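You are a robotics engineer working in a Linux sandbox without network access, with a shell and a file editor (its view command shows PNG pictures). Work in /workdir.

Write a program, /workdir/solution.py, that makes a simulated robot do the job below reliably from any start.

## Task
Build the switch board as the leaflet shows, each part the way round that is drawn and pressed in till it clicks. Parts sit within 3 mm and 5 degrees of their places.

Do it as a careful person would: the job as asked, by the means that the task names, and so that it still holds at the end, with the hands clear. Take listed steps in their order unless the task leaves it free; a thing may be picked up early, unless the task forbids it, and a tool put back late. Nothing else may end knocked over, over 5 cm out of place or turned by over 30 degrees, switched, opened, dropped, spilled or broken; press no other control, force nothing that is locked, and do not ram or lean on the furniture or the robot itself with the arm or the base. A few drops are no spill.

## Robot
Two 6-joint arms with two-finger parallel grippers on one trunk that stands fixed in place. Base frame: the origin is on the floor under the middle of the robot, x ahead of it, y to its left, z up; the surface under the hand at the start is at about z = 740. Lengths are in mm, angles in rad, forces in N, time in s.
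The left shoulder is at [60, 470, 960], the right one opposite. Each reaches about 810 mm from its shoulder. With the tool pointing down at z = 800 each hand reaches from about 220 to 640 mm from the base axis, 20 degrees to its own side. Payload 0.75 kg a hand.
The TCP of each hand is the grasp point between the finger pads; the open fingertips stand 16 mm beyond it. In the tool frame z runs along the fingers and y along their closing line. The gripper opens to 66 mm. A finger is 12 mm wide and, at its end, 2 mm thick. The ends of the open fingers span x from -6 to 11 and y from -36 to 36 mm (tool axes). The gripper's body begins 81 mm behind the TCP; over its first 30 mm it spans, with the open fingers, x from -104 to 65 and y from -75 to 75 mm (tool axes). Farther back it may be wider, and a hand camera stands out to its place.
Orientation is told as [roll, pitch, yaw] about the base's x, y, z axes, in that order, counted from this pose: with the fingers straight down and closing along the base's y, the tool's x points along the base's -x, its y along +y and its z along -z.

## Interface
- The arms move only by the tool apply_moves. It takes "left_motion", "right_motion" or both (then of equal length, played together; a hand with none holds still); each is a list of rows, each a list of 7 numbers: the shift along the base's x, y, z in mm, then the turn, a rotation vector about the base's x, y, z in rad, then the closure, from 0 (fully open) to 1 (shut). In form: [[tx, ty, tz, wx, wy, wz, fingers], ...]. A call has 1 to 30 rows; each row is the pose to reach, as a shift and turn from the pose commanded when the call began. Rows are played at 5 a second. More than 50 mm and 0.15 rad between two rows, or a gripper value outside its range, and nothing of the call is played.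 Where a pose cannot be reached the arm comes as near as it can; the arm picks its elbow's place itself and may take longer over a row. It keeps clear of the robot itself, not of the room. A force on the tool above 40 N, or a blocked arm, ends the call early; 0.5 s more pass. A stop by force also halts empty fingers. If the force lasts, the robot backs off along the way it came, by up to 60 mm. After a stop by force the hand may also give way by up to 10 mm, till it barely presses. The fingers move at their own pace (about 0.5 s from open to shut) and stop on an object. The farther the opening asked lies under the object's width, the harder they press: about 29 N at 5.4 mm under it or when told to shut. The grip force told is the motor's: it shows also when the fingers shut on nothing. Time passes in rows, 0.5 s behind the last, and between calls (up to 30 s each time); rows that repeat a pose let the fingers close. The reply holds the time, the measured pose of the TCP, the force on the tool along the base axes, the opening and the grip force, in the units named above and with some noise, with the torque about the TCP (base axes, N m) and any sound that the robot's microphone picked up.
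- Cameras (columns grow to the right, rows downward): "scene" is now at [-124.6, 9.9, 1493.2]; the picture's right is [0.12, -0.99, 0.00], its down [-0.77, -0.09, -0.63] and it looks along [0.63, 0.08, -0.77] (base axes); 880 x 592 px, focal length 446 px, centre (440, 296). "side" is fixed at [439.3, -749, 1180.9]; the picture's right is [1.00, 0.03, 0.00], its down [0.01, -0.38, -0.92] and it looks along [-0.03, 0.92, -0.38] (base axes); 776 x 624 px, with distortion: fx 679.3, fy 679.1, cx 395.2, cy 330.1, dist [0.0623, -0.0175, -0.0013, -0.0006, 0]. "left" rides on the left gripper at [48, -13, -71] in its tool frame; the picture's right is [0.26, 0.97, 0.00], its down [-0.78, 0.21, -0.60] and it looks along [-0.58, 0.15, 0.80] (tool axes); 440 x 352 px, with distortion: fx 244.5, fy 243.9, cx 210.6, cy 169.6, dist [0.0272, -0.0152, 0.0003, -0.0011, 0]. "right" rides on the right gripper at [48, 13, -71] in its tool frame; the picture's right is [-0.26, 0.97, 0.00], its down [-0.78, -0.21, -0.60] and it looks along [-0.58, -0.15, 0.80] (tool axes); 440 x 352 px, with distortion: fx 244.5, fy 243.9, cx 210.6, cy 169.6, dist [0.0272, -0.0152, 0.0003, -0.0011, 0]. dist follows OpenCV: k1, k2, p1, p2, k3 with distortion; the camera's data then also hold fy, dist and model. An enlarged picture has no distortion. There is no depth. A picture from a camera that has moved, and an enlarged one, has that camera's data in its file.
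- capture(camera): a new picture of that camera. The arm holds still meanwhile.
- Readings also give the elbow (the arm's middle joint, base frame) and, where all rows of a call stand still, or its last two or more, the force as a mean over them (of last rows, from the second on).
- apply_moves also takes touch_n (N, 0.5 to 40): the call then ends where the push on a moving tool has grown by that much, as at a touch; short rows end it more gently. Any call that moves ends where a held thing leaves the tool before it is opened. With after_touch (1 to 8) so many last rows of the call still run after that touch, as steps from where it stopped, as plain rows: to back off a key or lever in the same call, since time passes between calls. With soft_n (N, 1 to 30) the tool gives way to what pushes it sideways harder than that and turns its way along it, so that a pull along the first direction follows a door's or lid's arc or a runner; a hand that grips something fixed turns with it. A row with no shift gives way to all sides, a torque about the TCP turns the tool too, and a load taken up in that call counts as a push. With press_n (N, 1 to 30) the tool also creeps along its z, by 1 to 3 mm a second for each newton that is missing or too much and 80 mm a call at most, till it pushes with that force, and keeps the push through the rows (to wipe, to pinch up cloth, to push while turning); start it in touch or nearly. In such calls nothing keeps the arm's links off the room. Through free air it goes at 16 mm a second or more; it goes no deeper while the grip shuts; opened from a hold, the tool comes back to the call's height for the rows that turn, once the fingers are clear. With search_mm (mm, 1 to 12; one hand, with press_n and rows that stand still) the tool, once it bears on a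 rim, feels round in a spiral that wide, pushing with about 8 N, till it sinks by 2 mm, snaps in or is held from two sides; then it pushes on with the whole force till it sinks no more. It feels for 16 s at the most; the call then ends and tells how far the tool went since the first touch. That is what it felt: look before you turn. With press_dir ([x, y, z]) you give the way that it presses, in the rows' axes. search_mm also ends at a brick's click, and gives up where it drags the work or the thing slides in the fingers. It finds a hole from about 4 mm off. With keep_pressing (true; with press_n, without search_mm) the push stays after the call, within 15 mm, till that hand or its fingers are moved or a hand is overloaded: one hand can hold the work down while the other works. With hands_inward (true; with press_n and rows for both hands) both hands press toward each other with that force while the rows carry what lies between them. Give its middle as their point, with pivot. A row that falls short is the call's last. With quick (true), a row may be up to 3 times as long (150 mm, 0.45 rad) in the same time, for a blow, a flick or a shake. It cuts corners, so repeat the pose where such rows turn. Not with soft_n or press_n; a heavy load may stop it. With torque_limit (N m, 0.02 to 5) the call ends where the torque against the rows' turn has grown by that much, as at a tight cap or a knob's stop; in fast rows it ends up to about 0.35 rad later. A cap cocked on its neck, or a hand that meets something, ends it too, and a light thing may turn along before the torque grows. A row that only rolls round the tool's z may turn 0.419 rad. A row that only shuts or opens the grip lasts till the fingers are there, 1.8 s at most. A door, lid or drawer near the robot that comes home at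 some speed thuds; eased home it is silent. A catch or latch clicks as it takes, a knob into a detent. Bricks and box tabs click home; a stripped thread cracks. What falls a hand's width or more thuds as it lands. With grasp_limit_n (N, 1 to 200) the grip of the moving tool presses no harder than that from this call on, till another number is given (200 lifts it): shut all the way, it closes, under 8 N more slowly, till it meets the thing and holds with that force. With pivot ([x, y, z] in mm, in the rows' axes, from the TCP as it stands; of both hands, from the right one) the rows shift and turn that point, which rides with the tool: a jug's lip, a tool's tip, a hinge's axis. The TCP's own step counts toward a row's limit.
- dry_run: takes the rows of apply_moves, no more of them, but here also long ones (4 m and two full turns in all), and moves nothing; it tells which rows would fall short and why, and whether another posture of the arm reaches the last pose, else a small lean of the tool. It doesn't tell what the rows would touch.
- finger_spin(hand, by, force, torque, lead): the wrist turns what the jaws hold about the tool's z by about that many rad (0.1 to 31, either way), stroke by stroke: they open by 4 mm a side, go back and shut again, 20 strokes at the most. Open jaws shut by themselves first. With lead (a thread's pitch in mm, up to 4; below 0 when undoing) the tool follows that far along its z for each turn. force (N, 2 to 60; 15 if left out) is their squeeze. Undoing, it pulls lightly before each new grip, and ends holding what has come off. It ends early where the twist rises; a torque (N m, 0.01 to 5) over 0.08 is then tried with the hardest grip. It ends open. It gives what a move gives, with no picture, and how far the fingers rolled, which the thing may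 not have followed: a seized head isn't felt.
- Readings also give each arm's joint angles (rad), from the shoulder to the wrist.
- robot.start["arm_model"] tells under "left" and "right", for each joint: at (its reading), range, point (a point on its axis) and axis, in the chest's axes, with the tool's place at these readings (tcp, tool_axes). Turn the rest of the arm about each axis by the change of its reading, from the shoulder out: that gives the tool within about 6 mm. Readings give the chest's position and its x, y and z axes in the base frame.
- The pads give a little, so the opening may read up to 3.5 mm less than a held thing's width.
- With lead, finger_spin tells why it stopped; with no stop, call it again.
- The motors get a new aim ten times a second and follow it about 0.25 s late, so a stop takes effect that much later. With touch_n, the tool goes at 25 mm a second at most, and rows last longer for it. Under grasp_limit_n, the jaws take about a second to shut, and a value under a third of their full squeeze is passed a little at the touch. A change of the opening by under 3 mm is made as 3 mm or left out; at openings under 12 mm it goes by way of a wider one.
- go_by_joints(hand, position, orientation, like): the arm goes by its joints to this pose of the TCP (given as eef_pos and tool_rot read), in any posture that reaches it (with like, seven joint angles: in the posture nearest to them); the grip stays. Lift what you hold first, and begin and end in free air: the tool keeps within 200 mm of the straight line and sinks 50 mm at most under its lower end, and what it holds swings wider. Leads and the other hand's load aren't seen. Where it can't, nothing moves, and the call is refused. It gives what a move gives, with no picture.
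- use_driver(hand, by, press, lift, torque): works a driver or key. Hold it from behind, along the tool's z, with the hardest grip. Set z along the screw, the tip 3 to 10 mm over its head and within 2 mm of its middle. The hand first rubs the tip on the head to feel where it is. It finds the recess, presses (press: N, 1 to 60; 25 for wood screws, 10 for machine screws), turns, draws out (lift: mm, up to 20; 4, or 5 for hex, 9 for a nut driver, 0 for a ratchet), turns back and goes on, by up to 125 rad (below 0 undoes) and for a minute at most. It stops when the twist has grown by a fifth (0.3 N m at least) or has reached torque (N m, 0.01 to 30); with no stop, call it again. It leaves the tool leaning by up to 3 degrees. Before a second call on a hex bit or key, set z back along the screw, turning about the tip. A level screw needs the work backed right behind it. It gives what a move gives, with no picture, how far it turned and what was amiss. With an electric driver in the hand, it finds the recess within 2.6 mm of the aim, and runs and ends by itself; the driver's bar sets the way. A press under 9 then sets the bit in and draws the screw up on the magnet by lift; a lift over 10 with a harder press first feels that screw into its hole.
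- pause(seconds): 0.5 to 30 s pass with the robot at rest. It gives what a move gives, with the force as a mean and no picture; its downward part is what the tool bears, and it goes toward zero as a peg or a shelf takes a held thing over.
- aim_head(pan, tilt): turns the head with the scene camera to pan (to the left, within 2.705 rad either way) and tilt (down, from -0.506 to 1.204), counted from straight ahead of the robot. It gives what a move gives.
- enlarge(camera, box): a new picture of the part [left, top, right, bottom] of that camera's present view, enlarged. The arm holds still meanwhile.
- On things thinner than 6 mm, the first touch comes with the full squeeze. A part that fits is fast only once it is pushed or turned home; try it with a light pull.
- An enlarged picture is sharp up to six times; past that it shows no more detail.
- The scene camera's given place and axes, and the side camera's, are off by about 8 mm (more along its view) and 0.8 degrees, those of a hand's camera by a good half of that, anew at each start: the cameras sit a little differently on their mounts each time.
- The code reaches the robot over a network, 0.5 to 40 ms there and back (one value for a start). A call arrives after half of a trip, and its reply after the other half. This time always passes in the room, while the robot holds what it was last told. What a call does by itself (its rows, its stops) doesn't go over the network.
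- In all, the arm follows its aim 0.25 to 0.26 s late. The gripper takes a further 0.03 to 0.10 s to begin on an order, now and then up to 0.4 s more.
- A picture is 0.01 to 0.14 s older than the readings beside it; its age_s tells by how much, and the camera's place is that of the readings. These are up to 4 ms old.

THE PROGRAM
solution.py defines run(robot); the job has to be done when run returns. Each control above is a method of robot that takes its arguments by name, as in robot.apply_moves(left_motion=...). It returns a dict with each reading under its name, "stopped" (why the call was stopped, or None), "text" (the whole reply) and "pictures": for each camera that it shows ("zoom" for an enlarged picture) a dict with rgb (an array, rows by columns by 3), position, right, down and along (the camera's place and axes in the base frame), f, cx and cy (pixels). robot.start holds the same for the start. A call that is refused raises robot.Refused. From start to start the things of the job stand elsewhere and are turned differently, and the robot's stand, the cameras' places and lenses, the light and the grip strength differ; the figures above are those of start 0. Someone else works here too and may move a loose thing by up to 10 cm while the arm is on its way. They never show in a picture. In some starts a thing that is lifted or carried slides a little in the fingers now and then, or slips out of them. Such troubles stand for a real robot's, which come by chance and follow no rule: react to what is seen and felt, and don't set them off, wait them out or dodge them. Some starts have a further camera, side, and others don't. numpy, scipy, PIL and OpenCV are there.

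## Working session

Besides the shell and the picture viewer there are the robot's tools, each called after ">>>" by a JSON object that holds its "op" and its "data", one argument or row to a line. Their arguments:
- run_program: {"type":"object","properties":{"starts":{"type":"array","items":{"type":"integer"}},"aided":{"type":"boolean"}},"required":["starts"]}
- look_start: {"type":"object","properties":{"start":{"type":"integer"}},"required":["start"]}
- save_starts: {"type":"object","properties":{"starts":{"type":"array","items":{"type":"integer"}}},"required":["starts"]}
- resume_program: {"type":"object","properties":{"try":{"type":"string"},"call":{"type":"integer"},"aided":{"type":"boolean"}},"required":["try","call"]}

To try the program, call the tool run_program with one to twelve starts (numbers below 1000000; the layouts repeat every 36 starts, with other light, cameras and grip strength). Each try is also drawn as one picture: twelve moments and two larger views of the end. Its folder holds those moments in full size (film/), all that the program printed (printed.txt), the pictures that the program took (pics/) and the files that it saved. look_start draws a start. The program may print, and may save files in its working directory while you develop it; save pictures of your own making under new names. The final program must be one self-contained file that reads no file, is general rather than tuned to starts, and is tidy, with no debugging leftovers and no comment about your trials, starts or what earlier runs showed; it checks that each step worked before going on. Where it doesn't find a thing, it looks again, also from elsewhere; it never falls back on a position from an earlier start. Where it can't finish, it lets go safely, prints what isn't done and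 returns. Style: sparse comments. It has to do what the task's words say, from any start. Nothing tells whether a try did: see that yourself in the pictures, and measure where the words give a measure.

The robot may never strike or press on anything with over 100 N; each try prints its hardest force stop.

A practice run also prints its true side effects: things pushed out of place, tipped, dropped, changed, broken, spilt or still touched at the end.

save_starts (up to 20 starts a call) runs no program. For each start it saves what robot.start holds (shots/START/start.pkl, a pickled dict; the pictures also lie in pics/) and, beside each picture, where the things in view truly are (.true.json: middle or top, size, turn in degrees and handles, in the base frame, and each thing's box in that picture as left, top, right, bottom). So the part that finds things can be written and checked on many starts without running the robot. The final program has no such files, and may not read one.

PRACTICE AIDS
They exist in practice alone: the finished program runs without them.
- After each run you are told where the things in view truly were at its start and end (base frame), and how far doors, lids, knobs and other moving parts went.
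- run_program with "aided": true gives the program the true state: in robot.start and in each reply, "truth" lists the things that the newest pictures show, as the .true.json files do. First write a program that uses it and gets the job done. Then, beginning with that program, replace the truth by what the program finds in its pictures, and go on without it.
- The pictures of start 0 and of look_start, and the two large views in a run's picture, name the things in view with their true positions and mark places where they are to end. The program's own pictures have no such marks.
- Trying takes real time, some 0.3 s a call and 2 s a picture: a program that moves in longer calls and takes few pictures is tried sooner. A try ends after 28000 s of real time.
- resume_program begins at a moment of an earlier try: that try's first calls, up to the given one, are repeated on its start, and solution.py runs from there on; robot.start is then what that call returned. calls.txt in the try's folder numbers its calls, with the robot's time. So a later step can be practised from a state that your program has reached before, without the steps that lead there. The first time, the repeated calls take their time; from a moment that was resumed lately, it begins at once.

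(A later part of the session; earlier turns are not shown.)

```bash
cd /workdir && cat src/job.py
```

```text
from plan import *


# ---------------------------------------------------------------- the job
# Doubts about a pose: spread along and about its axes, and how many mm to search.

ON_BENCH = ((4, 4, 0.8, 0.01, 0.01, 0.12), 8)
ON_BATTENS = ((3, 3, 3, 0.02, 0.02, 0.03), 9)
IN_PLACE = ((0.5, 0.5, 1.5, 0.012, 0.012, 0.006), 3)
ANYHOW = ((2.5, 2.5, 4, 0.08, 0.08, 0.06), 11)
HELD_FAST = ((0.4, 0.25, 0.3, 0.003, 0.0025, 0.003), 2.5)
SLID = ((0.5, 0.25, 1.2, 0.005, 0.02, 0.005), 6)
ASKEW = ((0.6, 0.25, 0.6, 0.025, 0.01, 0.008), 6)
TWISTED = ((1.5, 0.5, 1.5, 0.06, 0.03, 0.06), 8)
SLID_FAR = ((4, 0.3, 4, 0.015, 0.12, 0.015), 12)
SEARCH_PATTERN = [(0, 0), (0, 0), (1.3, 0), (-1.3, 0), (0, 1.3), (0, -1.3)]
LOOKOUTS = [(380, 420), (300, 200), (460, 180), (580, 220), (560, 420)]
MOST_TRIES = 24


class Job:
    def __init__(self, robot):
        self.robot, self.world = Listener(robot), World()
        self.arms = [Arm(self.robot, side) for side in SIDES]
        self.steps = [copy.copy(step) for step in STEPS]
        self.carry, self.upset = None, True

    def seat(self, step):
        return self.world.things[0].T @ step.place

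    def others(self, thing=None):
        return solids_of(self.world.things, [thing])

    # ------------------------------------------------------------ getting about

    def travel(self, arm, goal, opening=None):
        points = [finger_points(arm.opening), finger_points(opening or 0), HAND_POINTS]
        thing = self.carry and self.carry.thing
        if thing:
            points.append(apply(self.carry.held, lattice(thing.shape.low - 3 * Z, thing.shape.high)))
        arm.parked = False
        arm.follow(route(arm, Terrain(self.world, thing), goal, np.vstack(points)), opening)

    def park(self, but=None):
        for arm in self.arms:
            if arm is not but and not arm.parked:
                aside = hand((280, -600 * SIDES[arm.side], 1030), 0, 0)
                self.travel(arm, aside) if self.world.things else arm.follow([arm.solve(aside)[0]])
                arm.parked = True

    def in_sight(self, tool, shape, T):
        """Whether the walls of the box leave a part at some pose in sight of a hand's camera."""
        eye, points = apply(tool, CAMERA), apply(T, lattice(*(corner * (1, 1, 0) + shape.middle for corner in (shape.low, shape.high))))
        return (cast(solids_of(self.world.things[:1]), eye, unit(points - eye))[0] > norm(points - eye) - 8).all()

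    def vantage(self, tool, shape, T, least):
        """The least height over a tool pose from which a part at some pose is in sight."""
        return next((height for height in np.arange(least, 70, 4) if self.in_sight(raised(tool, height), shape, T)), least)

    def approach(self, arm, tool, height, opening, thing):
        """Brings the open hand over a pose, and takes a picture of the thing that it is to handle."""
        self.park(arm)
        self.travel(arm, raised(tool, self.vantage(tool, thing.shape, thing.T, height)), opening)
        return arm.locate(self.others())

    def calibrate(self, arm):
        inward, y = SIDES[arm.side], self.world.things[0].T[1, 3] / 2
        spots = (((380, y - 180 * inward, 900), 0, 0), ((420, y - 30 * inward, 880), inward, 0.4),
                 ((480, y - 150 * inward, 880), -2.4 * inward, -0.5))
        for spot in spots:
            self.park(arm)
            self.travel(arm, hand(*spot), 66)
            if arm.mount_score < 0.45:
                arm.calibrate_camera()
            if arm.mount_score > 0.3:
                arm.locate(self.others())

    # ------------------------------------------------------------ looking

    def survey(self):
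        TAG[0] = 'survey'  # DEV
        self.park()
        self.robot.call('aim_head', pan=0, tilt=0.9)
        view, tiles = View(self.robot.call('capture', camera='scene')['pictures']['scene']), []
        for spot in itertools.product((380, 630), (-540, -180, 180, 540), [BENCH_Z + 10]):
            half = 235 * view.f / apply(inv(view.T), spot)[2] * view.size / view.size[0]
            middle = np.clip(view.project(spot), half, view.size - half)
            box = np.r_[middle - half, middle + half].tolist()
            tiles.append(self.robot.call('enlarge', camera='scene', box=box)['pictures']['zoom'])
            LOG.append(dict(pic=1, tag='tile'))  # DEV
        self.world.survey(tiles)
        note('world', self, correction=self.world.correction)  # DEV
        print('survey: missing', self.world.missing(), 'box', self.world.things[0].T[:2, 3].round())  # DEV

    def look_around(self, kind):
        """Looks down on the bench with the hands' cameras, from one place after another, till a missing part shows."""
        TAG[0] = 'around'  # DEV
        for arm, (x, y) in itertools.product(self.arms, LOOKOUTS):
            tool = hand((x, -y * SIDES[arm.side], 980), np.pi - 0.25 * SIDES[arm.side], -0.63)
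            if np.isfinite(strain(arm, tool)) and not self.world.spare(kind):
                self.park(arm)
                self.travel(arm, tool, 66)
                boxes = [np.r_[corner, np.add(corner, 0.56)] * np.tile(arm.camera.size, 2) for corner in itertools.product((0, 0.43), repeat=2)]
                tiles = [self.robot.call('enlarge', camera=arm.side, box=box.tolist())['pictures']['zoom'] for box in boxes]
                LOG.extend(dict(pic=1, tag='tile') for _ in tiles)  # DEV
                self.world.search(tiles, arm.tool @ arm.mount @ inv(View(tiles[0]).told), fingers(arm.tool, arm.opening))
                note('around', self, tool=arm.tool, mount=arm.mount)  # DEV
                print('around', arm.side, x, y, 'missing', self.world.missing())  # DEV

    def refit(self, view, thing, doubts):
        """Corrects the pose of a thing from a hand's picture."""
        top = thing.T @ pose(0.8 * thing.shape.high[2] * Z)
        T, score = refined(view, thing.shape, thing.T, top, doubts, self.others(thing))
        print(' fit', thing.kind, round(score, 2), deg(twist(inv(thing.T) @ T)))  # DEV
        note('refit', self, kind=thing.kind, prior=thing.T, T=T, score=score)  # DEV
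        if score < (0.5 if thing.large and thing.upright else 0.25):
            self.world.forget(thing)
            raise Setback(f'the {thing.kind} is not where it was')
        thing.T = T

    def check_way_round(self, view, thing):
        """Tells whether a part that has look-alike turns lies as was thought, and corrects its pose."""
        others, part = self.others(thing), [(thing.shape, np.eye(4))]
        fits = [Fit([view], part, thing.T @ turn, IN_PLACE[0], others) for turn in look_alikes(thing.kind)]
        scores = [fit.score + telltale_score(view, thing.kind, fit.T, others) for fit in fits]
        print(' way round', np.round(scores, 2).tolist())  # DEV
        if max(scores) > scores[0] + 0.05:
            thing.T = fits[np.argmax(scores)].T
            return False
        return True

    def fit_held(self, enough=0.55):
        """Corrects the pose of the carried part in the hand."""
        carry, arm, shape = self.carry, self.carry.arm, self.carry.thing.shape
        if arm.opening < carry.grip.width - 6:
            raise Setback(f'the {carry.thing.kind} has left the fingers')
        if not self.in_sight(arm.tool, shape, arm.tool @ carry.held):
            return
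        view = arm.look([(shape, arm.tool @ carry.held)], 9)
        tips, known = arm.tool @ pose(TIP), arm.tool @ carry.gripped
        others = self.others(carry.thing) + fingers(arm.tool, arm.opening)
        plumb = tips @ pose(turn=np.arctan2(-tips[2, 0], -tips[2, 2]) * Y)
        pivot, doubts = (plumb, (HELD_FAST, SLID)) if carry.grip.square else (tips, (ASKEW, TWISTED))
        T, score = refined(view, shape, known, pivot, doubts, others)
        if score < enough:
            turned = [tips @ pose(turn=pitch * Y) for pitch in (-0.5, -0.33, -0.16, 0, 0.16, 0.33, 0.5)]
            fits = [refined(view, shape, pivot @ inv(tips) @ known, pivot, [SLID_FAR], others) for pivot in turned]
            T, score = max(fits + [(T, score)], key=lambda fit: fit[1] + 0.15 * (fit[0] is T))
        print('  held', round(score, 2), deg(twist(inv(tips) @ T @ inv(known) @ tips)), 'open', arm.opening)  # DEV
        note('held', self, kind=carry.thing.kind, prior=known, T=T, score=score)  # DEV
        if score < 0.2:
            raise Setback(f'the {carry.thing.kind} does not show in the hand')
        carry.held = inv(arm.tool) @ T
        if norm(gap(T, known) * np.repeat([1, 30], 3)) > 2:
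            carry.gripped = carry.held

    def fit_board(self, seat):
        """The seat as the carrying hand's camera shows it."""
        carry = self.carry
        view = carry.arm.look()
        held = [(carry.thing.shape, carry.arm.tool @ carry.held)]
        board = placed(inv(seat), solids_of(self.world.fitted))
        fit = search(view, board, seat, np.repeat([1.0, 0.005], 3), 8, held, 2)
        print('  board', round(fit.score, 2), fit.count, deg(twist(inv(seat) @ fit.T)))  # DEV
        note('board', self, prior=seat, T=fit.T, score=fit.score, held=held[0][1], kind=carry.thing.kind)  # DEV
        return fit.T

    # ------------------------------------------------------------ handling

    def confirm(self, carry):
        """Takes a close look at the part to be taken up, and tells whether the plan still holds."""
        TAG[0] = 'pick'  # DEV
        arm, thing, grip = carry.arm, carry.thing, carry.grip
        before, turn = thing.middle, inv(thing.T) @ carry.start
        view = self.approach(arm, carry.start @ grip.tool, HOVER, grip.opening, thing)
        self.refit(view, thing, [ON_BATTENS if thing.large else ON_BENCH if thing.upright else ANYHOW])
        if thing.kind in TELLTALES and not thing.large and not self.check_way_round(arm.look(solids_of([thing])), thing):
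            return False
        carry.start = thing.T @ turn
        return norm(thing.middle - before) < 5

    def pick(self, carry):
        arm, thing, grip = carry.arm, carry.thing, carry.grip
        tips = apply(carry.start @ grip.tool, TIP)
        arm.move(raised(arm.within_reach(carry.start @ grip.tool, tips), 10), 7)
        arm.sink(TIP, tips, tips[2] - 1)
        print(' at grip', deg(gap(carry.start @ grip.tool, arm.tool, TIP)))  # DEV
        if norm(apply(arm.tool, TIP) - tips) > 4:
            raise Setback(f'the fingers did not get round the {thing.kind}')
        arm.grip(0, grasp_limit_n=grip.squeeze)
        print(' opening', arm.opening, 'of', round(grip.width, 1))  # DEV
        if abs(arm.opening + 1 - grip.width) > 3.5:
            arm.grip(max(grip.opening, arm.opening + 6))
            raise Setback(f'the fingers missed the {thing.kind}')
        offset = twist(pose(-TIP) @ inv(arm.tool) @ carry.start @ grip.tool @ pose(TIP)) * (1, 0, 1, 1, 1, 0)
        carry.held = carry.gripped = pose(TIP + offset[:3], offset[3:]) @ pose(-TIP) @ inv(grip.tool)
        self.carry = carry
        arm.lift(25)

    def bring(self, place, height):
        """Takes the carried part over a place and measures it there."""
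        carry, arm = self.carry, self.carry.arm
        self.travel(arm, self.holding_at(place, height))
        arm.locate(self.others(carry.thing), [(carry.thing.shape, arm.tool @ carry.held)])
        self.fit_held()

    def holding_at(self, place, height=0):
        """The tool pose that holds the carried part over a place, leaning as the whole way down needs it."""
        arm, point = self.carry.arm, place[:3, 3]
        return arm.within_reach(raised(arm.within_reach(place @ inv(self.carry.held), point), height), point + height * Z)

    def lowest_hold(self, place):
        """The height over a place down to which the hand has room."""
        carry, tool = self.carry, self.holding_at(place)
        tips = np.vstack([finger_points(opening) for opening in (carry.grip.width, carry.grip.opening)])
        return max(1 - carry.terrain.clearance(apply(tool, tips), 0), 4 - carry.terrain.clearance(apply(tool, HAND_POINTS), 4))

    def let_go(self):
        carry, arm, self.carry = self.carry, self.carry.arm, None
        carry.thing.T = arm.tool @ carry.held
        arm.grip(carry.grip.opening)
        arm.lift(HOVER)

    def set_down(self, place):
        TAG[0] = 'set'  # DEV
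        carry, arm = self.carry, self.carry.arm
        self.bring(place, HOVER)
        if self.lowest_hold(place) > 3:
            carry.held = inv(carry.grip.tool)
        arm.move(self.holding_at(place, 8), 7, free=False)
        arm.sink(carry.held[:3, 3], place[:3, 3] - 1.5 * Z, place[2, 3])
        print(' set down', deg(gap(place, arm.tool @ carry.held)))  # DEV
        self.let_go()
        carry.thing.T = flat(*(carry.thing.T - place)[:2, 3], 0) @ place

    def insert(self, step):
        TAG[0] = 'insert'  # DEV
        carry, arm = self.carry, self.carry.arm
        seat, step.presses, depth = carry.goal, (), max(1.5, step.entry - 10)
        vantage = self.vantage(self.holding_at(raised(seat, depth)), carry.thing.shape, seat, step.entry + 12 - depth)
        dev_drop(self, step)  # DEV
        self.bring(raised(seat, depth), vantage + 14)
        for along, across in SEARCH_PATTERN:
            low = depth + max(self.lowest_hold(raised(carry.goal, depth)), 0)
            if low > max(step.entry - 2.5, step.release + 1.5):
                raise Setback(f'the {step.kind} has shifted too far in the fingers')
            arm.move(self.holding_at(raised(seat, depth), vantage), 5)
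            seat = self.fit_board(carry.goal)
            if depth + vantage > step.entry + 18:
                arm.move(self.holding_at(raised(seat, depth), step.entry + 12 - depth), 5)
            sideways = unit(arm.tool[:3, 1] * (1, 1, 0))
            goal = seat[:3, 3] + along * np.cross(sideways, Z) + across * sideways + low * Z
            arrived = arm.sink(carry.held[:3, 3], goal, seat[2, 3] + step.entry)
            for force in (2.5, 4.5, 0):
                if not arrived:
                    before = arm.tool
                    arm.push(before, force)
                    print('  push', force, deg(twist(inv(seat) @ arm.tool @ carry.held)))  # DEV
                    arrived = gap(before, arm.tool)[2] > 1.2 and arm.sink(carry.held[:3, 3], goal, np.inf)
            self.fit_held(0.25 if arrived else 0.45)
            there = inv(seat) @ arm.tool @ carry.held
            highest = there[2, 3] + np.abs(there[2, :2]) @ np.minimum(carry.thing.shape.high[:2], 22)
            print('  there', (along, across), deg(twist(there)), 'low', round(low, 1), arrived)  # DEV
            if highest < max(step.entry - 1.5, low + 1.5) and norm(there[:2, 3]) < 3:
                self.let_go()
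                carry.thing.T = raised(carry.goal, 2)
                return
            arm.lift(depth + vantage + 10 - there[2, 3], 5)
        raise Setback(f'the {step.kind} does not go in')

    def press(self, step, thing):
        """Pushes a part that stands in its place with the fingertips, harder and harder, till it clicks."""
        TAG[0] = 'press'  # DEV
        seat, clicks = self.seat(step), self.robot.clicks
        arm, tool, opening = plan_press(self.arms, Terrain(self.world, thing), step, seat)
        print(' press', arm.side, 'tilt', round(np.degrees(np.arccos(-tool[2, 2]))), 'spare', round(float(arm.solve(seat @ tool)[1])))  # DEV
        view = self.approach(arm, seat @ tool, step.entry + 14, max(opening, 50), thing)
        self.refit(view, thing, (IN_PLACE, ANYHOW))
        if not self.stands_in(thing, step):
            return False
        step.presses += (tool,)
        there = inv(seat) @ thing.T
        jammed = there[2, 3] > 4.5 and not thing.large
        high_side = np.clip(-there[:2, 2] / 0.08, -1, 1) * 0.55 * thing.shape.high[:2] * (jammed and not opening)
        goal = seat @ flat(*high_side, 0) @ tool
        tips = apply(goal, TIP)
        arm.grip(opening)
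        arm.move(raised(goal, max(there[2, 3], 2) + 8), 6, free=False)
        arm.sink(TIP, tips - Z, tips[2] + 1)
        try:
            for force in (4, 8, 12, 15, 18, 21, 24, 27, 30):
                height = gap(arm.tool, goal, TIP)[2]
                if self.robot.clicks > clicks or norm(gap(goal, arm.tool, TIP)[:2]) > 5:
                    break
                if force > 12 and (height > 4.5 or high_side.any()):
                    break
                arm.push(goal, force)
                print('  push', force, deg(gap(arm.tool, goal, TIP)), arm.force)  # DEV
            arm.push(goal, 0)
        except Setback as stop:
            print('STOP', stop)
        if height > 4.5:
            thing.T = raised(thing.T, height - there[2, 3])
        else:
            thing.T = seat @ flat(0, 0, 2, yaw_of(there))
        arm.lift(25)
        return self.robot.clicks > clicks

    # ------------------------------------------------------------ the steps

    def stands_in(self, thing, step):
        """Whether a part is far enough in the place of a step to be pressed home."""
        there = inv(self.seat(step)) @ thing.T
        top, turned = apply(there, 0.6 * thing.shape.high[2] * Z), wrap(yaw_of(there), 2 * np.pi / len(symmetries(step.kind)))
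        return (thing.kind == step.kind and norm(top[:2]) < 3.5 and tilt_of(there) < 0.25 and abs(turned) < 0.2
                and there[2, 3] < (step.entry - 1.5 if len(step.presses) < 3 else 4.5))

    def choose(self, step):
        def carry_of(thing, regrip):
            return Transfer(self.arms, Terrain(self.world, thing), thing, self.seat(step), step, regrip)

        self.look_around(step.kind)
        if not self.world.spare(step.kind):
            self.world.mirages.clear()
            raise Setback(f'no {step.kind} is in sight')
        for thing in sorted(self.world.spare(step.kind), key=lambda thing: (thing.upright, carry_of(thing, False).cost)):
            carry = carry_of(thing, True)
            if np.isfinite(carry.cost):
                print('CARRY', step.kind, describe(carry), 't', CLOCK[0])  # DEV
                if not thing.upright: print(' lies', deg(twist(thing.T)))  # DEV
                return carry
            print(' no way', deg(twist(thing.T)), carry.in_reach)  # DEV
            if not carry.in_reach:
                self.world.forget(thing)
        raise Setback(f'no grip takes the {step.kind} to its place')

    def advance(self, step):
        """Does the next thing that a step needs."""
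        thing = next((thing for thing in self.world.loose if self.stands_in(thing, step)), None)
        if not thing:
            carry = self.choose(step)
            if self.confirm(carry):
                try:
                    self.pick(carry)
                    self.insert(step) if carry.final else self.set_down(carry.goal)
                except Setback:
                    step.failed_grips += (carry.grip.tool,)
                    raise
        elif self.press(step, thing) or (step.presses and self.unclicked() < 0):
            step.thing, thing.T, step.presses = thing, self.seat(step), ()
            self.world.fitted.append(thing)

    def unclicked(self):
        return sum(step.thing is not None for step in self.steps) - self.robot.clicks

    def mend(self, near):
        """Presses on the fitted parts round a step's place till those that popped out have clicked in again."""
        fitted = [step for step in self.steps if step.thing]
        for step in sorted(fitted[2:] or fitted, key=lambda step: step.thing.distance(apply(self.seat(near), 10 * Z))):
            if self.unclicked() > 0 and len(step.presses) < 2:
                print('MEND', step.kind)  # DEV
                thing = step.thing
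                self.world.fitted.remove(thing)
                try:
                    self.press(step, thing)
                finally:
                    if thing in self.world.things and self.stands_in(thing, step):
                        thing.T = self.seat(step)
                        self.world.fitted.append(thing)
                    else:
                        step.thing = None
        if self.unclicked() <= 0:
            for step in fitted:
                step.presses = ()

    def free_hand(self):
        carry = self.carry
        if carry and carry.arm.opening > 5:
            try:
                carry.arm.lift(20)
                self.set_down(carry.refuge())
            except Setback as setback:
                print(setback)
        if self.carry:
            self.let_go()

    def recover(self):
        """Gets the hand free and looks over the bench again."""
        self.free_hand()
        self.survey()
        for arm in self.arms:
            if not arm.errors.any():
                self.calibrate(arm)
        self.upset = False
        dev_steps(self)  # DEV

    def next_step(self):
        waiting = [step for step in self.steps if not step.thing] or self.steps[-1:] * self.unclicked()
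        waiting = [step for step in waiting if step.tries < MOST_TRIES or step.kind == 'frame']  # DEV
        due = [step for step in waiting if step.stage == waiting[0].stage and step.tries < MOST_TRIES]
        return min(due, key=lambda step: step.tries // 8, default=None)

    def build(self):
        while step := self.next_step():
            if not step.tries: print('STEP', step.kind, step.place[:2, 3]); step.began = CLOCK[0]  # DEV
            if CLOCK[0] > DEV_TIME: return  # DEV
            if CLOCK[0] > step.began + 500 and step.kind != 'frame': step.tries = 99; continue  # DEV
            dump()  # DEV
            step.tries += 1
            try:
                if self.upset:
                    self.recover()
                self.mend(step)
                if not step.thing:
                    self.advance(step)
                    self.mend(step)
            except Setback as setback:
                print('SETBACK', setback)
                if 'in sight' in str(setback) or 'no grip' in str(setback): step.tries += 10  # DEV
                self.upset = True

    def leave(self):
        for _ in range(3):
            try:
                self.free_hand()
                self.park()
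            except Setback as setback:
                print(setback)


DEV_TIME = 1350  # DEV
def dev_hard(job): return job.world.things[0].T[0, 3] > 583  # DEV
def dev_steps(job):  # DEV
    if len(job.steps) == 19: job.steps = [job.steps[k] for k in ((0, 1, 2, 3, 7, 12, 13, 16) if dev_hard(job) else (0, 2, 5, 8, 12, 16, 17, 18))]  # DEV
    if job.steps[1].kind == 'frame' and not job.steps[0].failed_grips: job.world.things = [t for t in job.world.things if t.kind != 'neutral link']  # DEV
def dev_drop(job, step):  # DEV
    if dev_hard(job) or hasattr(step, 'dropped') or step.kind == 'frame': return  # DEV
    step.dropped, arm = 1, job.carry.arm  # DEV
    goal = job.holding_at(job.carry.goal, 40); q = arm.solve(goal)[0]; share = np.random.default_rng(int(CLOCK[0] * 10)).uniform(0.1, 1)  # DEV
    T = arm.tool_at(arm.q + share * (q - arm.q)); job.travel(arm, raised(T, 850 - apply(T, TIP)[2])); print('DROP', round(share, 2), apply(arm.tool, TIP))  # DEV
    arm.grip(job.carry.grip.opening); arm.grip(job.carry.grip.opening); arm.grip(0); raise Setback('dropped')  # DEV
def deg(g): return np.r_[g[:3], np.degrees(g[3:])].round(1)  # DEV
def note(what, job, **k): LOG.append(dict(note=what, things=[(t.kind, t.T, t in job.world.fitted) for t in job.world.things if not (job.carry and job.carry.thing is t)], **k))  # DEV
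def describe(t): return f"{t.arm.side} cost {t.cost:.2f} w {t.grip.width:.0f} tilt {np.degrees(np.arccos(-t.grip.tool[2,2]))*np.sign(-t.grip.tool[2,0]+1e-9):.0f} tip {t.grip.swing} {apply(t.grip.tool,TIP).round()} spare {t.arm.solve(t.start@t.grip.tool)[1]:.0f},{t.arm.solve(t.goal@t.grip.tool)[1]:.0f} {'FINAL' if t.final else 'stage '+str(t.goal[:2,3].round())}"  # DEV


def run(robot):
    np.set_printoptions(precision=1, suppress=True, linewidth=200)  # DEV
    job = Job(robot)
    try:
        job.build()
    except Exception:  # DEV
        import traceback; print(traceback.format_exc())  # DEV
    finally:
        job.leave()
    dump()  # DEV
    print(' ' * 3200)  # DEV
    import resource; u = resource.getrusage(0); print('MB', u.ru_maxrss >> 10, 'cpu', round(u.ru_utime), 't', CLOCK[0])  # DEV
    print('not done:', [step.kind for step in job.steps if not step.thing], job.unclicked())
```

```bash
cd /workdir && cat src/plan.py src/world.py
```

```text
from world import *


# ---------------------------------------------------------------- choosing grips

HOVER = 35.0
REGRIP_COST = 1.0
SWING = 0.09
TILTS = np.radians([-55, -48, -44, -40, -30, -15, 0, 15, 30, 40, 48, 55, 62])
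Handle = collections.namedtuple('Handle', 'x y heading width z room cost skew', defaults=[None])


def handles(kind):
    """Pairs of faces or corners to hold. Room is the free length along faces, skew the offset of corners on the pads."""
    across = np.pi / 2
    if kind == 'frame':
        return ([Handle(0, 0, across, 11.4, 2.5, 45, 0)] +
                [Handle(x, y, across, 18.1, -3.7, 8, 1) for x, y in ((74, 67.5), (74, 0), (-74, 0))] +
                [Handle(x, y, 0, 13.9, -3.7, 8, 1.2) for x in (-ROW, ROW) for y in (-95, 95)])
    if kind == 'cover':
        return ([Handle(0, y, across, 43.9, -3.5, 0, 0.3) for y in (-16, 16)] +
                [Handle(77.5, y, across, 19, -3.5, 12, 0.5 + y / 200) for y in (0, 67.5)] +
                [Handle(-77.5, y, across, 19, -3.5, 0, 0.6) for y in (-15, 15)] +
                [Handle(x, y, 0, 15.3, -3.5, 0, 0.8 if min(x, y) > 0 else 1.1) for x in (-ROW, ROW) for y in (-98.3, 98.3)])
    if kind == 'knob':
        return [Handle(0, 0, 0, 29, 3.5, 0, 0, 0)]
    length, width = (SHAPES[kind].high - SHAPES[kind].low)[:2]
    z = 8.5 if 'link' in kind else 10.5 if kind == 'fuse carrier' else 21
    found = [Handle(0, 0, 0, width, z, max(length / 2 - 9, 0), 0.1 * (width > length + 5)),
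             Handle(0, 0, across, length, z, max(width / 2 - 9, 0), 0.1 * (length > width + 5))]
    diagonal = np.hypot(length, width)
    for side, (twisted, cost) in itertools.product((-1, 1), ((0, 2.5), (0.14, 3.7), (0.27, 6)) if 'link' in kind else [(0, 4)]):
        heading = side * (np.arctan2(length, width) + twisted * np.sign(width - length))
        found.append(Handle(0, 0, heading, diagonal * np.cos(twisted), z - 5 * twisted, 0, cost, diagonal / 2 * twisted))
    return found


class Grip:
    """A pose of the tool in a part's axes."""

    def __init__(self, tool, width, cost, by_corners, swing):
        self.tool = tool = tool @ pose(TIP, swing * X) @ pose(-TIP)
        self.width, self.cost, self.square = width, cost + 15 * abs(swing), not (by_corners or swing)
        self.swing = swing  # DEV
        self.opening, self.squeeze = min(width + 10, 66), 9 if by_corners else 200
        self.fingers, self.hand = apply(tool, finger_points(self.opening)), apply(tool, HAND_POINTS)


@functools.cache
def grips(kind):
    shape, found = SHAPES[kind], []
    for x, y, heading, width, z, room, cost, skew in handles(kind):
        by_corners = skew is not None and kind != 'knob'
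        from_below = [] if by_corners or shape.radius > 60 else np.radians([-135, 135])
        for tilt, turn, slide in itertools.product([*TILTS, *from_below], (0, np.pi), {0, room, -room}):
            if slide * tilt <= 0 and not (by_corners and (tilt > 1 or skew > 10 * np.sin(tilt) ** 2)):
                ahead = slide if skew is None else np.sign(tilt) * (6 * np.sin(tilt) ** 2 + 0.8 * skew)
                height = z + (5 * abs(np.sin(tilt)) if abs(tilt) < 2 else 2)
                tip = apply(flat(x, y, height, heading + turn), ahead * X)
                price = cost + 0.3 * abs(slide) / max(room, 13) + 0.25 * tilt ** 2
                may_swing = skew is None and shape.radius < 60 and 0.5 < abs(tilt) < 2 and abs(slide) == room
                for swing in (0, SWING, -SWING) if may_swing else [0]:
                    found.append(Grip(hand(tip, heading + turn, tilt), width, price, by_corners, swing))
    return [grip for grip in found if shape.distance(grip.fingers).min() > 1 and shape.distance(grip.hand).min() > 6]


def blindness(shape, grip):
    """Near 1 where the hand's camera sees a held part only from above, and so can hardly tell how it leans."""
    eye = apply(grip.tool, CAMERA)
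    beside = np.maximum(np.abs(eye[:2]) - shape.high[:2], 0)
    return np.exp(-5 * norm(beside) / max(eye[2] - shape.high[2], 1)) * (shape.radius < 60)


def sameness(tools, tried):
    """How much each tool pose is like those that were tried."""
    misses = np.array(tools)[:, None] - np.reshape(tried, (-1, 4, 4))
    return np.exp(-np.square(misses)[..., :3, :3].sum((2, 3)) / 0.3).sum(1)


def strain(arm, tools):
    """How awkward each tool pose is for an arm; infinite where it, or the way down to it, is out of reach."""
    q, spare = arm.solve(np.array([tools, raised(tools, HOVER)]))
    spare = spare.min(0)
    margin = np.minimum(q - Q_LOW, Q_HIGH - q)[..., 3:].min((0, -1))
    margin = np.minimum(margin, np.minimum(q[..., 4] - 0.25, 2.8 - q[..., 2]).min(0))
    cost = 4 * np.exp(-np.maximum(spare, 0) / 9) + np.exp(-np.maximum(margin, 0) / 0.12) + 0.06 * q[0, ..., 3] ** 2
    return np.where((spare > 3) & (margin > 0.05) & (np.abs(q[0] - q[1]).max(-1) < 0.5), cost, np.inf)


def crowding(terrain, fingers, body):
    """How near the fingers and the hand come to other things; infinite where they would touch."""
    free = (terrain.clearance(fingers, 0) > 0.5) & (terrain.clearance(body, 4) > 5)
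    near = np.clip(-terrain.clearance(fingers, 4) / 4, 0, 1) + np.clip(1 - terrain.clearance(body, 12) / 14, 0, 1.5)
    return np.where(free, 0.7 * near, np.inf)


def hold_costs(arms, terrain, poses, options):
    """Cost of holding a part at each pose with each arm and grip."""
    poses = np.array(poses)
    costs = np.stack([strain(arm, poses[:, None] @ np.array([grip.tool for grip in options])) for arm in arms], 1)
    for k, grip in enumerate(options):
        rows = np.flatnonzero(np.isfinite(costs[..., k]).any(1))
        turns, shifts = np.float32(poses[rows, :3, :3].transpose(0, 2, 1)), np.float32(poses[rows, None, :3, 3])
        points = (np.float32(p) @ turns + shifts for p in (grip.fingers, grip.hand))
        costs[rows, :, k] += crowding(terrain, *points)[:, None] + grip.cost / 2
    return costs.reshape(len(poses), -1)


def leaning_costs(arms, terrain, poses, options, most, price):
    """Like hold_costs, but the hand may lean by some angle about each pose, at a price, to reach it."""
    turns = [0 * X] + [0.07 * apply(flat(0, 0, 0, -a), X) for a in np.linspace(0, np.pi, 5)] + [a * X for a in (-0.2, -0.13, 0.13, 0.2)]
    costs = np.inf
    for turn in (turn for turn in turns if norm(turn) <= most):
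        leaning = [pose(T[:3, 3], turn) @ pose(-T[:3, 3]) @ T for T in poses]
        costs = np.minimum(costs, hold_costs(arms, terrain, leaning, options) + price * norm(turn))
    return costs


class Transfer:
    """The next carry on the cheapest way of a thing to its seat: there at once, or to a place for a new grip."""

    def __init__(self, arms, terrain, thing, seat, step, regrip=True):
        options, turns = grips(thing.kind), symmetries(thing.kind)
        starts, goals = ([T @ turn for turn in turns] for T in (thing.T, seat))
        lean, final = 0 if thing.large else 0.25 if thing.shape.high[1] < 12 else 0.1, len(goals)
        taking = leaning_costs(arms, terrain, starts, options, 0 if thing.upright else min(lean, 0.15), 50)
        high, low = (leaning_costs(arms, terrain, raised(goals, share * step.release), options, lean, 22) for share in (1, 0.7))
        stale = sameness([grip.tool for grip in options], [turn @ tool for turn in turns for tool in step.failed_grips])
        risk = (0.4 + 0.8 * len(step.failed_grips)) * np.array([blindness(thing.shape, grip) for grip in options]) + stale
        taking += 0.5 * np.tile(stale, len(arms))
        leaving = np.minimum(high + 0.8, low) + np.tile(risk, len(arms))
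        if regrip and (taking.min(0) + leaving.min(0)).min() > leaving.min() + REGRIP_COST + 0.4:
            places = terrain.free_places(thing, SIDES_UP[:1] if tilt_of(thing.T) < 0.6 else SIDES_UP[:5])
            if places:
                holding, onward = hold_costs(arms, terrain, places, options), leaving.min(0)
                for _ in range(3):
                    staging = holding + (holding + onward).min(1, keepdims=True) + REGRIP_COST
                    onward = np.minimum(onward, staging.min(0))
                goals, leaving = goals + places, np.vstack([leaving, staging])
        total = taking.min(0) + leaving.min(0)
        best = total.argmin()
        self.thing, self.cost, self.terrain = thing, total[best], terrain
        self.arm, self.grip = arms[best // len(options)], options[best % len(options)]
        self.start, self.goal = starts[taking[:, best].argmin()], goals[leaving[:, best].argmin()]
        self.final, self.in_reach = leaving[:, best].argmin() < final, np.isfinite(taking).any()

    def refuge(self):
        """A place to set the thing down when it cannot go to its goal."""
        places = self.terrain.free_places(self.thing, SIDES_UP[:1 if tilt_of(self.start) < 0.6 else 6])
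        places = [T for T in places if norm((T - self.goal)[:2, 3]) > 50]
        costs = hold_costs([self.arm], self.terrain, places, [self.grip]) if places else np.inf
        return self.start if self.thing.upright or np.isinf(np.min(costs)) else places[costs.argmin()]


def pressing_poses(kind):
    """Tool poses in a part's axes that push on it evenly, each with its opening."""
    top = {'frame': 11.7, 'cover': 0, 'regulator': 28.4, 'switch': 29.4, 'bell push': 31.5}.get(kind, SHAPES[kind].high[2])
    for heading, tilt in itertools.product(np.arange(24) * np.pi / 12, TILTS):
        along_x, along_y = abs(np.sin(heading)) + 1e-6, abs(np.cos(heading)) + 1e-6
        spread = {'regulator': 11, 'fuse base': min(17.5 / along_x, 8 / along_y), 'cover': 14.5 / along_x}.get(kind, 0)
        if spread < 30:
            tip = apply(flat(0, 0, top + 5 * abs(np.sin(tilt)), heading), 5 * np.cos(tilt) * np.sign(tilt) * X)
            yield hand(tip, heading, tilt), max(2 * spread - 1.4, 0), tilt ** 2 + 0.1 * tilt + 0.8 * (kind == 'fuse base' and spread * along_x < 16)


def plan_press(arms, terrain, step, seat):
    """The arm, the tool pose in the part's axes and the opening that suit best to press a part home."""
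    tools, openings, costs = map(np.array, zip(*pressing_poses(step.kind)))
    placed_tools = raised(seat, 2) @ tools
    tips = np.array([apply(raised(T, 1), finger_points(opening)) for T, opening in zip(placed_tools, openings)])
    costs += crowding(terrain, tips, np.array([apply(T, HAND_POINTS) for T in placed_tools]))
    costs += 1.5 * sameness(tools, step.presses)
    totals = np.array([costs + strain(arm, placed_tools) + 3 * np.exp(-np.maximum(spare, 0) / 15)
                       + 0.1 * np.abs(q - arm.q).max(1) + 0.6 * arm.parked
                       for arm in arms for q, spare in [arm.solve(placed_tools)]])
    if np.isinf(totals.min()):
        raise Setback(f'no hand can press the {step.kind}')
    which, best = divmod(totals.argmin(), len(tools))
    return arms[which], tools[best], openings[best]


def route(arm, terrain, goal, points):
    """Joint targets that lift the hand, take it across at the lowest safe level and lower it to the goal."""
    for level in range(790, 1090, 20):
        start, end = (raised(T, max(0, level - apply(T, TIP)[2])) for T in (arm.tool, goal))
        rise, over = arm.line(arm.q, start), arm.solve(end)[0]
        across = np.linspace(rise[-1], over, int(np.abs((over - rise[-1]) * (2, 2, 1.5, 1, 1, 1)).max() / 0.13) + 2)
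        tips = np.array([apply(arm.tool_at(q), TIP) for q in across])
        dip = np.maximum(np.linspace(*tips[[0, -1], 2], len(tips)) - tips[:, 2], 0)
        across[:, 1] -= dip / norm(tips[:, :2] - shoulder(arm.side)[:2])
        room = terrain.clearance(np.array([apply(arm.tool_at(q), points) for q in across]), 12)
        if room.min() > 12:
            corners = [[q, q] if apply(T, TIP)[2] < level - 5 else [] for q, T in ((rise[-1], arm.tool), (over, goal))]
            return rise + corners[0] + list(across[1:]) + corners[1] + arm.line(over, goal, 22)
    raise Setback('there is no free way for the hand')
from survey import *


# ---------------------------------------------------------------- what lies where

CELL, MAP_CORNER = 2.0, np.array([-100.0, -900.0])
MAP = MAP_CORNER + CELL * np.moveaxis(np.mgrid[:550, :900], 0, -1)
SIDES_UP = [pose(turn=np.pi / 2 * axis) for axis in (0 * X, X, -X, Y, -Y, 2 * X)]


def cell_of(points):
    index = ((points[..., :2] - np.float32(MAP_CORNER)) / CELL + 0.5).astype(np.int32)
    return np.clip(index[..., 0], 0, len(MAP) - 1) * MAP.shape[1] + np.clip(index[..., 1], 0, MAP.shape[1] - 1)


def stances(shape, sides_up, count, span=2 * np.pi, floor=BENCH_Z):
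    """Poses in which a shape stands on the floor, with its middle over the origin."""
    standing = [pose(np.r_[-apply(side, shape.middle)[:2], floor - apply(side, shape.corners)[:, 2].min()]) @ side
                for side in sides_up]
    if 0 <= shape.low[2] < 1:
        standing[0][2, 3] = floor
    return [flat(0, 0, 0, k * span / count) @ T for T in standing for k in range(count)]


def heights(solids):
    """Map of the tops of convex solids."""
    layer = np.full(MAP.shape[:2], BENCH_Z, np.float32)
    for points in sorted(solids, key=lambda p: p[:, 2].max()):
        outline = cv2.convexHull(np.int32(16 * (points[:, 1::-1] - MAP_CORNER[::-1]) / CELL))
        cv2.fillConvexPoly(layer, outline, float(points[:, 2].max()), shift=4)
    return layer


def room_in(free):
    return CELL * cv2.distanceTransform(np.uint8(free), cv2.DIST_L2, 5)


class Terrain:
    """The heights of everything on the bench but one thing."""

    def __init__(self, world, but=None):
        solids = [apply(T, solid) for shape, T in solids_of(world.things, [but]) for solid in shape.solids]
        self.bench, self.known = world.bench, heights(solids)
        self.height = np.maximum(world.clutter, self.known)
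        self.widened = {margin: grow(self.height, int(margin / CELL)) for margin in (0, 4, 12)}

    def clearance(self, points, margin):
        """Least height of each set of points over whatever lies within the margin of them."""
        return (points[..., 2] - self.widened[margin].take(cell_of(points))).min(-1)

    def free_places(self, thing, sides_up):
        """Poses in which a thing could be set down for a new grip."""
        floor = BATTEN_Z if thing.large else BENCH_Z
        room = room_in(self.bench & (self.known == BENCH_Z) & (self.height <= floor))
        size = thing.shape.high - thing.shape.low
        merit = np.minimum(room, thing.shape.radius + 35) - 0.05 * norm(MAP - (350, 0))
        merit[(room < size[:2].min() / 2 + 5) | (MAP[..., 0] > (680 if thing.large else 560))] = -np.inf
        x, y = np.meshgrid(*np.linspace(thing.shape.low, thing.shape.high, 15).T[:2])
        footprint = np.r_[np.c_[x.ravel(), y.ravel(), 0 * x.ravel()], thing.shape.corners]
        places = []
        for _ in range(20):
            if merit.max() > -np.inf:
                spot = MAP.reshape(-1, 2)[merit.argmax()]
                merit[norm(MAP - spot) < (30 if thing.large else 60)] = -np.inf
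                places += [flat(*spot, 0) @ T for T in stances(thing.shape, sides_up, 16, floor=floor)]
        return [T for T in places if room.take(cell_of(apply(T, footprint))).min() > (4 if thing.large else 10)]


class World:
    """The box, the parts and the clutter, in axes that are levelled on the box."""

    def __init__(self):
        self.things, self.fitted = [], []
        self.correction, self.scenery, self.mirages = np.eye(4), 0, []

    @property
    def loose(self):
        return [thing for thing in self.things if thing not in self.fitted]

    def spare(self, kind):
        return [thing for thing in self.loose if thing.kind == kind]

    def missing(self):
        kinds = ['box'] + [step.kind for step in STEPS]
        for thing in self.things:
            kinds.remove(thing.kind)
        return sorted(kinds, key=lambda kind: -SHAPES[kind].radius)

    def forget(self, thing):
        """Drops a thing that a closer look did not show."""
        self.things.remove(thing)
        self.mirages.append(thing)

    def survey(self, tiles):
        """Brings the places of the loose parts and the clutter up to date from the head's pictures."""
        view = Overview(tiles, self.correction)
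        first = not self.things
        if first:
            self.find_box(view)
        for thing in self.loose:
            seen = view.examine(thing.kind, thing.T, (3, 3, 1, 0.02, 0.02, 0.1), solids_of(self.things, [thing]))
            if seen.quality > max(0.18, 0.7 * thing.quality):
                thing.T = seen.T
            else:
                self.things.remove(thing)
        if not first:
            self.find_in_board(view)
        changed = cv2.blur(np.float32(norm(view.small - self.scenery) > 25), (5, 5)) > 0.4
        self.find_parts(view, SIDES_UP[:1] if first else SIDES_UP, changed)
        self.map_clutter(view)
        if not self.missing():
            self.scenery = view.small * ~view.covered(solids_of(self.things), 2)[..., None]
        return view

    def search(self, tiles, correction, in_the_way):
        """Looks for the missing parts in the pictures of a hand's camera."""
        view = Overview(tiles, correction)
        self.find_in_board(view)
        self.find_parts(view, SIDES_UP, ~view.covered(in_the_way, 3))

    def find_large(self, view, kind, floor, sigma):
        others = solids_of(self.things)
        where = cv2.blur(np.float32(view.bench & ~view.bare), (40, 40)) > 0.4
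        turns = stances(SHAPES[kind], SIDES_UP[:1], 24, (2 if kind == 'box' else 1) * np.pi, floor)
        found = [Thing(kind, None)]
        for T in view.guesses(SHAPES[kind], turns, where, 4):
            for start in (T, self.resting(view, SHAPES[kind], T))[:2 if others else 1]:
                if best_of(found).quality < 0.45:
                    found += view.identify([kind], view.examine(kind, start, sigma, others).T, sigma, others)
        return [thing for thing in [best_of(found)] if thing.quality > (0.13 if kind == 'box' else 0.3)]

    def find_box(self, view):
        sigma = (10, 10, 10, 0.02, 0.02, 0.2)
        found = self.find_large(view, 'box', BENCH_Z, sigma)
        if not found:
            raise Setback('the box is not in sight')
        box = found[0]
        for _ in range(3):
            level = flat(*box.T[:2, 3], BENCH_Z, yaw_of(box.T))
            self.correction = level @ inv(box.T) @ self.correction
            view.T = self.correction @ view.told
            box = view.examine('box', level, sigma, [])
        box.T = level
        self.things, self.fitted = [box], [box]

    def resting(self, view, shape, T):
        """Slides a pose on the bench along the line of sight onto whatever large thing is in the way."""
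        eye, middle = view.T[:3, 3], apply(T, shape.middle)
        rays = unit(apply(T, shape.corners) - eye)
        depth, _, normal, owner = cast(solids_of(t for t in self.things if t.large or t in self.fitted), eye, rays)
        level = np.where((owner >= 0) & (normal[:, 2] > 0.8), eye[2] + depth * rays[:, 2], BENCH_Z)
        rise = np.percentile(level, 80 if shape.radius > 60 else 50) - BENCH_Z
        return pose(rise * (eye - middle) / (eye - middle)[2]) @ T

    def find_in_board(self, view):
        """Looks for the missing parts in and on their own places."""
        for step in STEPS:
            seat, others = self.things[0].T @ step.place, solids_of(self.things)
            taken = any(thing.kind == step.kind and norm((thing.T - seat)[:2, 3]) < 15 for thing in self.things)
            if step.kind in self.missing() and not taken:
                seen = best_of([view.examine(step.kind, raised(seat, height), (3, 3, 2, 0.05, 0.05, 0.05), others)
                                for height in (2, step.entry / 2, step.entry)])
                if seen.quality > 0.3:
                    self.things.append(seen)

    def find_parts(self, view, sides_up, where):
        for kind in self.missing():
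            if SHAPES[kind].radius > 60:
                self.things += self.find_large(view, kind, BATTEN_Z, (10, 10, 15, 0.08, 0.08, 0.2))
        kinds = [kind for kind in self.missing() if SHAPES[kind].radius < 60]
        twice = [a for a, b in itertools.combinations(self.mirages, 2) if norm(a.middle - b.middle) < 8]
        where = where & ~view.covered(solids_of(twice), 3)
        where &= (grow(view.bench, 7) > 0) & (cv2.blur(np.float32(view.bare), (5, 5)) < 0.6)
        where &= (grow(view.bare | view.covered(solids_of(self.things), 0), 25) > 0) & view.unexplained(solids_of(self.things))
        upright = len(sides_up) == 1
        turns = {kind: stances(SHAPES[kind], sides_up, 12, np.pi) for kind in kinds}
        sigma = (5, 5, 1, 0.005, 0.005, 0.2) if upright else (4, 4, 4, 0.15, 0.15, 0.15)
        settle = (lambda shape, T: T) if upright else (lambda shape, T: self.resting(view, shape, T))
        self.things += view.detect(kinds, turns, sigma, where, solids_of(self.things), settle)

    def map_clutter(self, view):
        """Estimates the heights of all that is not part of the job from its width."""
        pixels = (view.project(np.dstack([MAP, np.full(MAP.shape[:2], BENCH_Z + 5)])) + 0.5) / COARSE - 0.5

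        def on_map(marks):
            return cv2.remap(np.uint8(marks), np.float32(pixels), None, cv2.INTER_NEAREST)

        strange = on_map(view.bench & ~view.bare & ~view.covered(solids_of(self.things), 2))
        strange = cv2.morphologyEx(strange, cv2.MORPH_OPEN, np.ones((4, 4)))
        self.bench = room_in(on_map(view.bench)) > 15
        height = np.maximum(2.2 * grow(room_in(strange), 8), 22)
        wooden = cv2.blur(np.float32(on_map(view.like[PAINTS.index('pine')] > 0.3)), (11, 11)) > 0.1
        self.clutter = np.where(strange & self.bench, np.where(wooden & (height < 36), BATTEN_Z, BENCH_Z + height), BENCH_Z)
        for thing in self.loose:
            if thing.large:
                corners = apply(thing.T, thing.shape.corners)
                under = grow(heights([corners]), 4) > BENCH_Z
                self.clutter[under] = np.clip(corners[:, 2].min(), BENCH_Z + 1, BATTEN_Z)
        self.clutter[MAP[..., 0] < 160] = 835
        for side in SIDES:
            self.clutter[norm(MAP - shoulder(side)[:2]) < 110] = 1000
```

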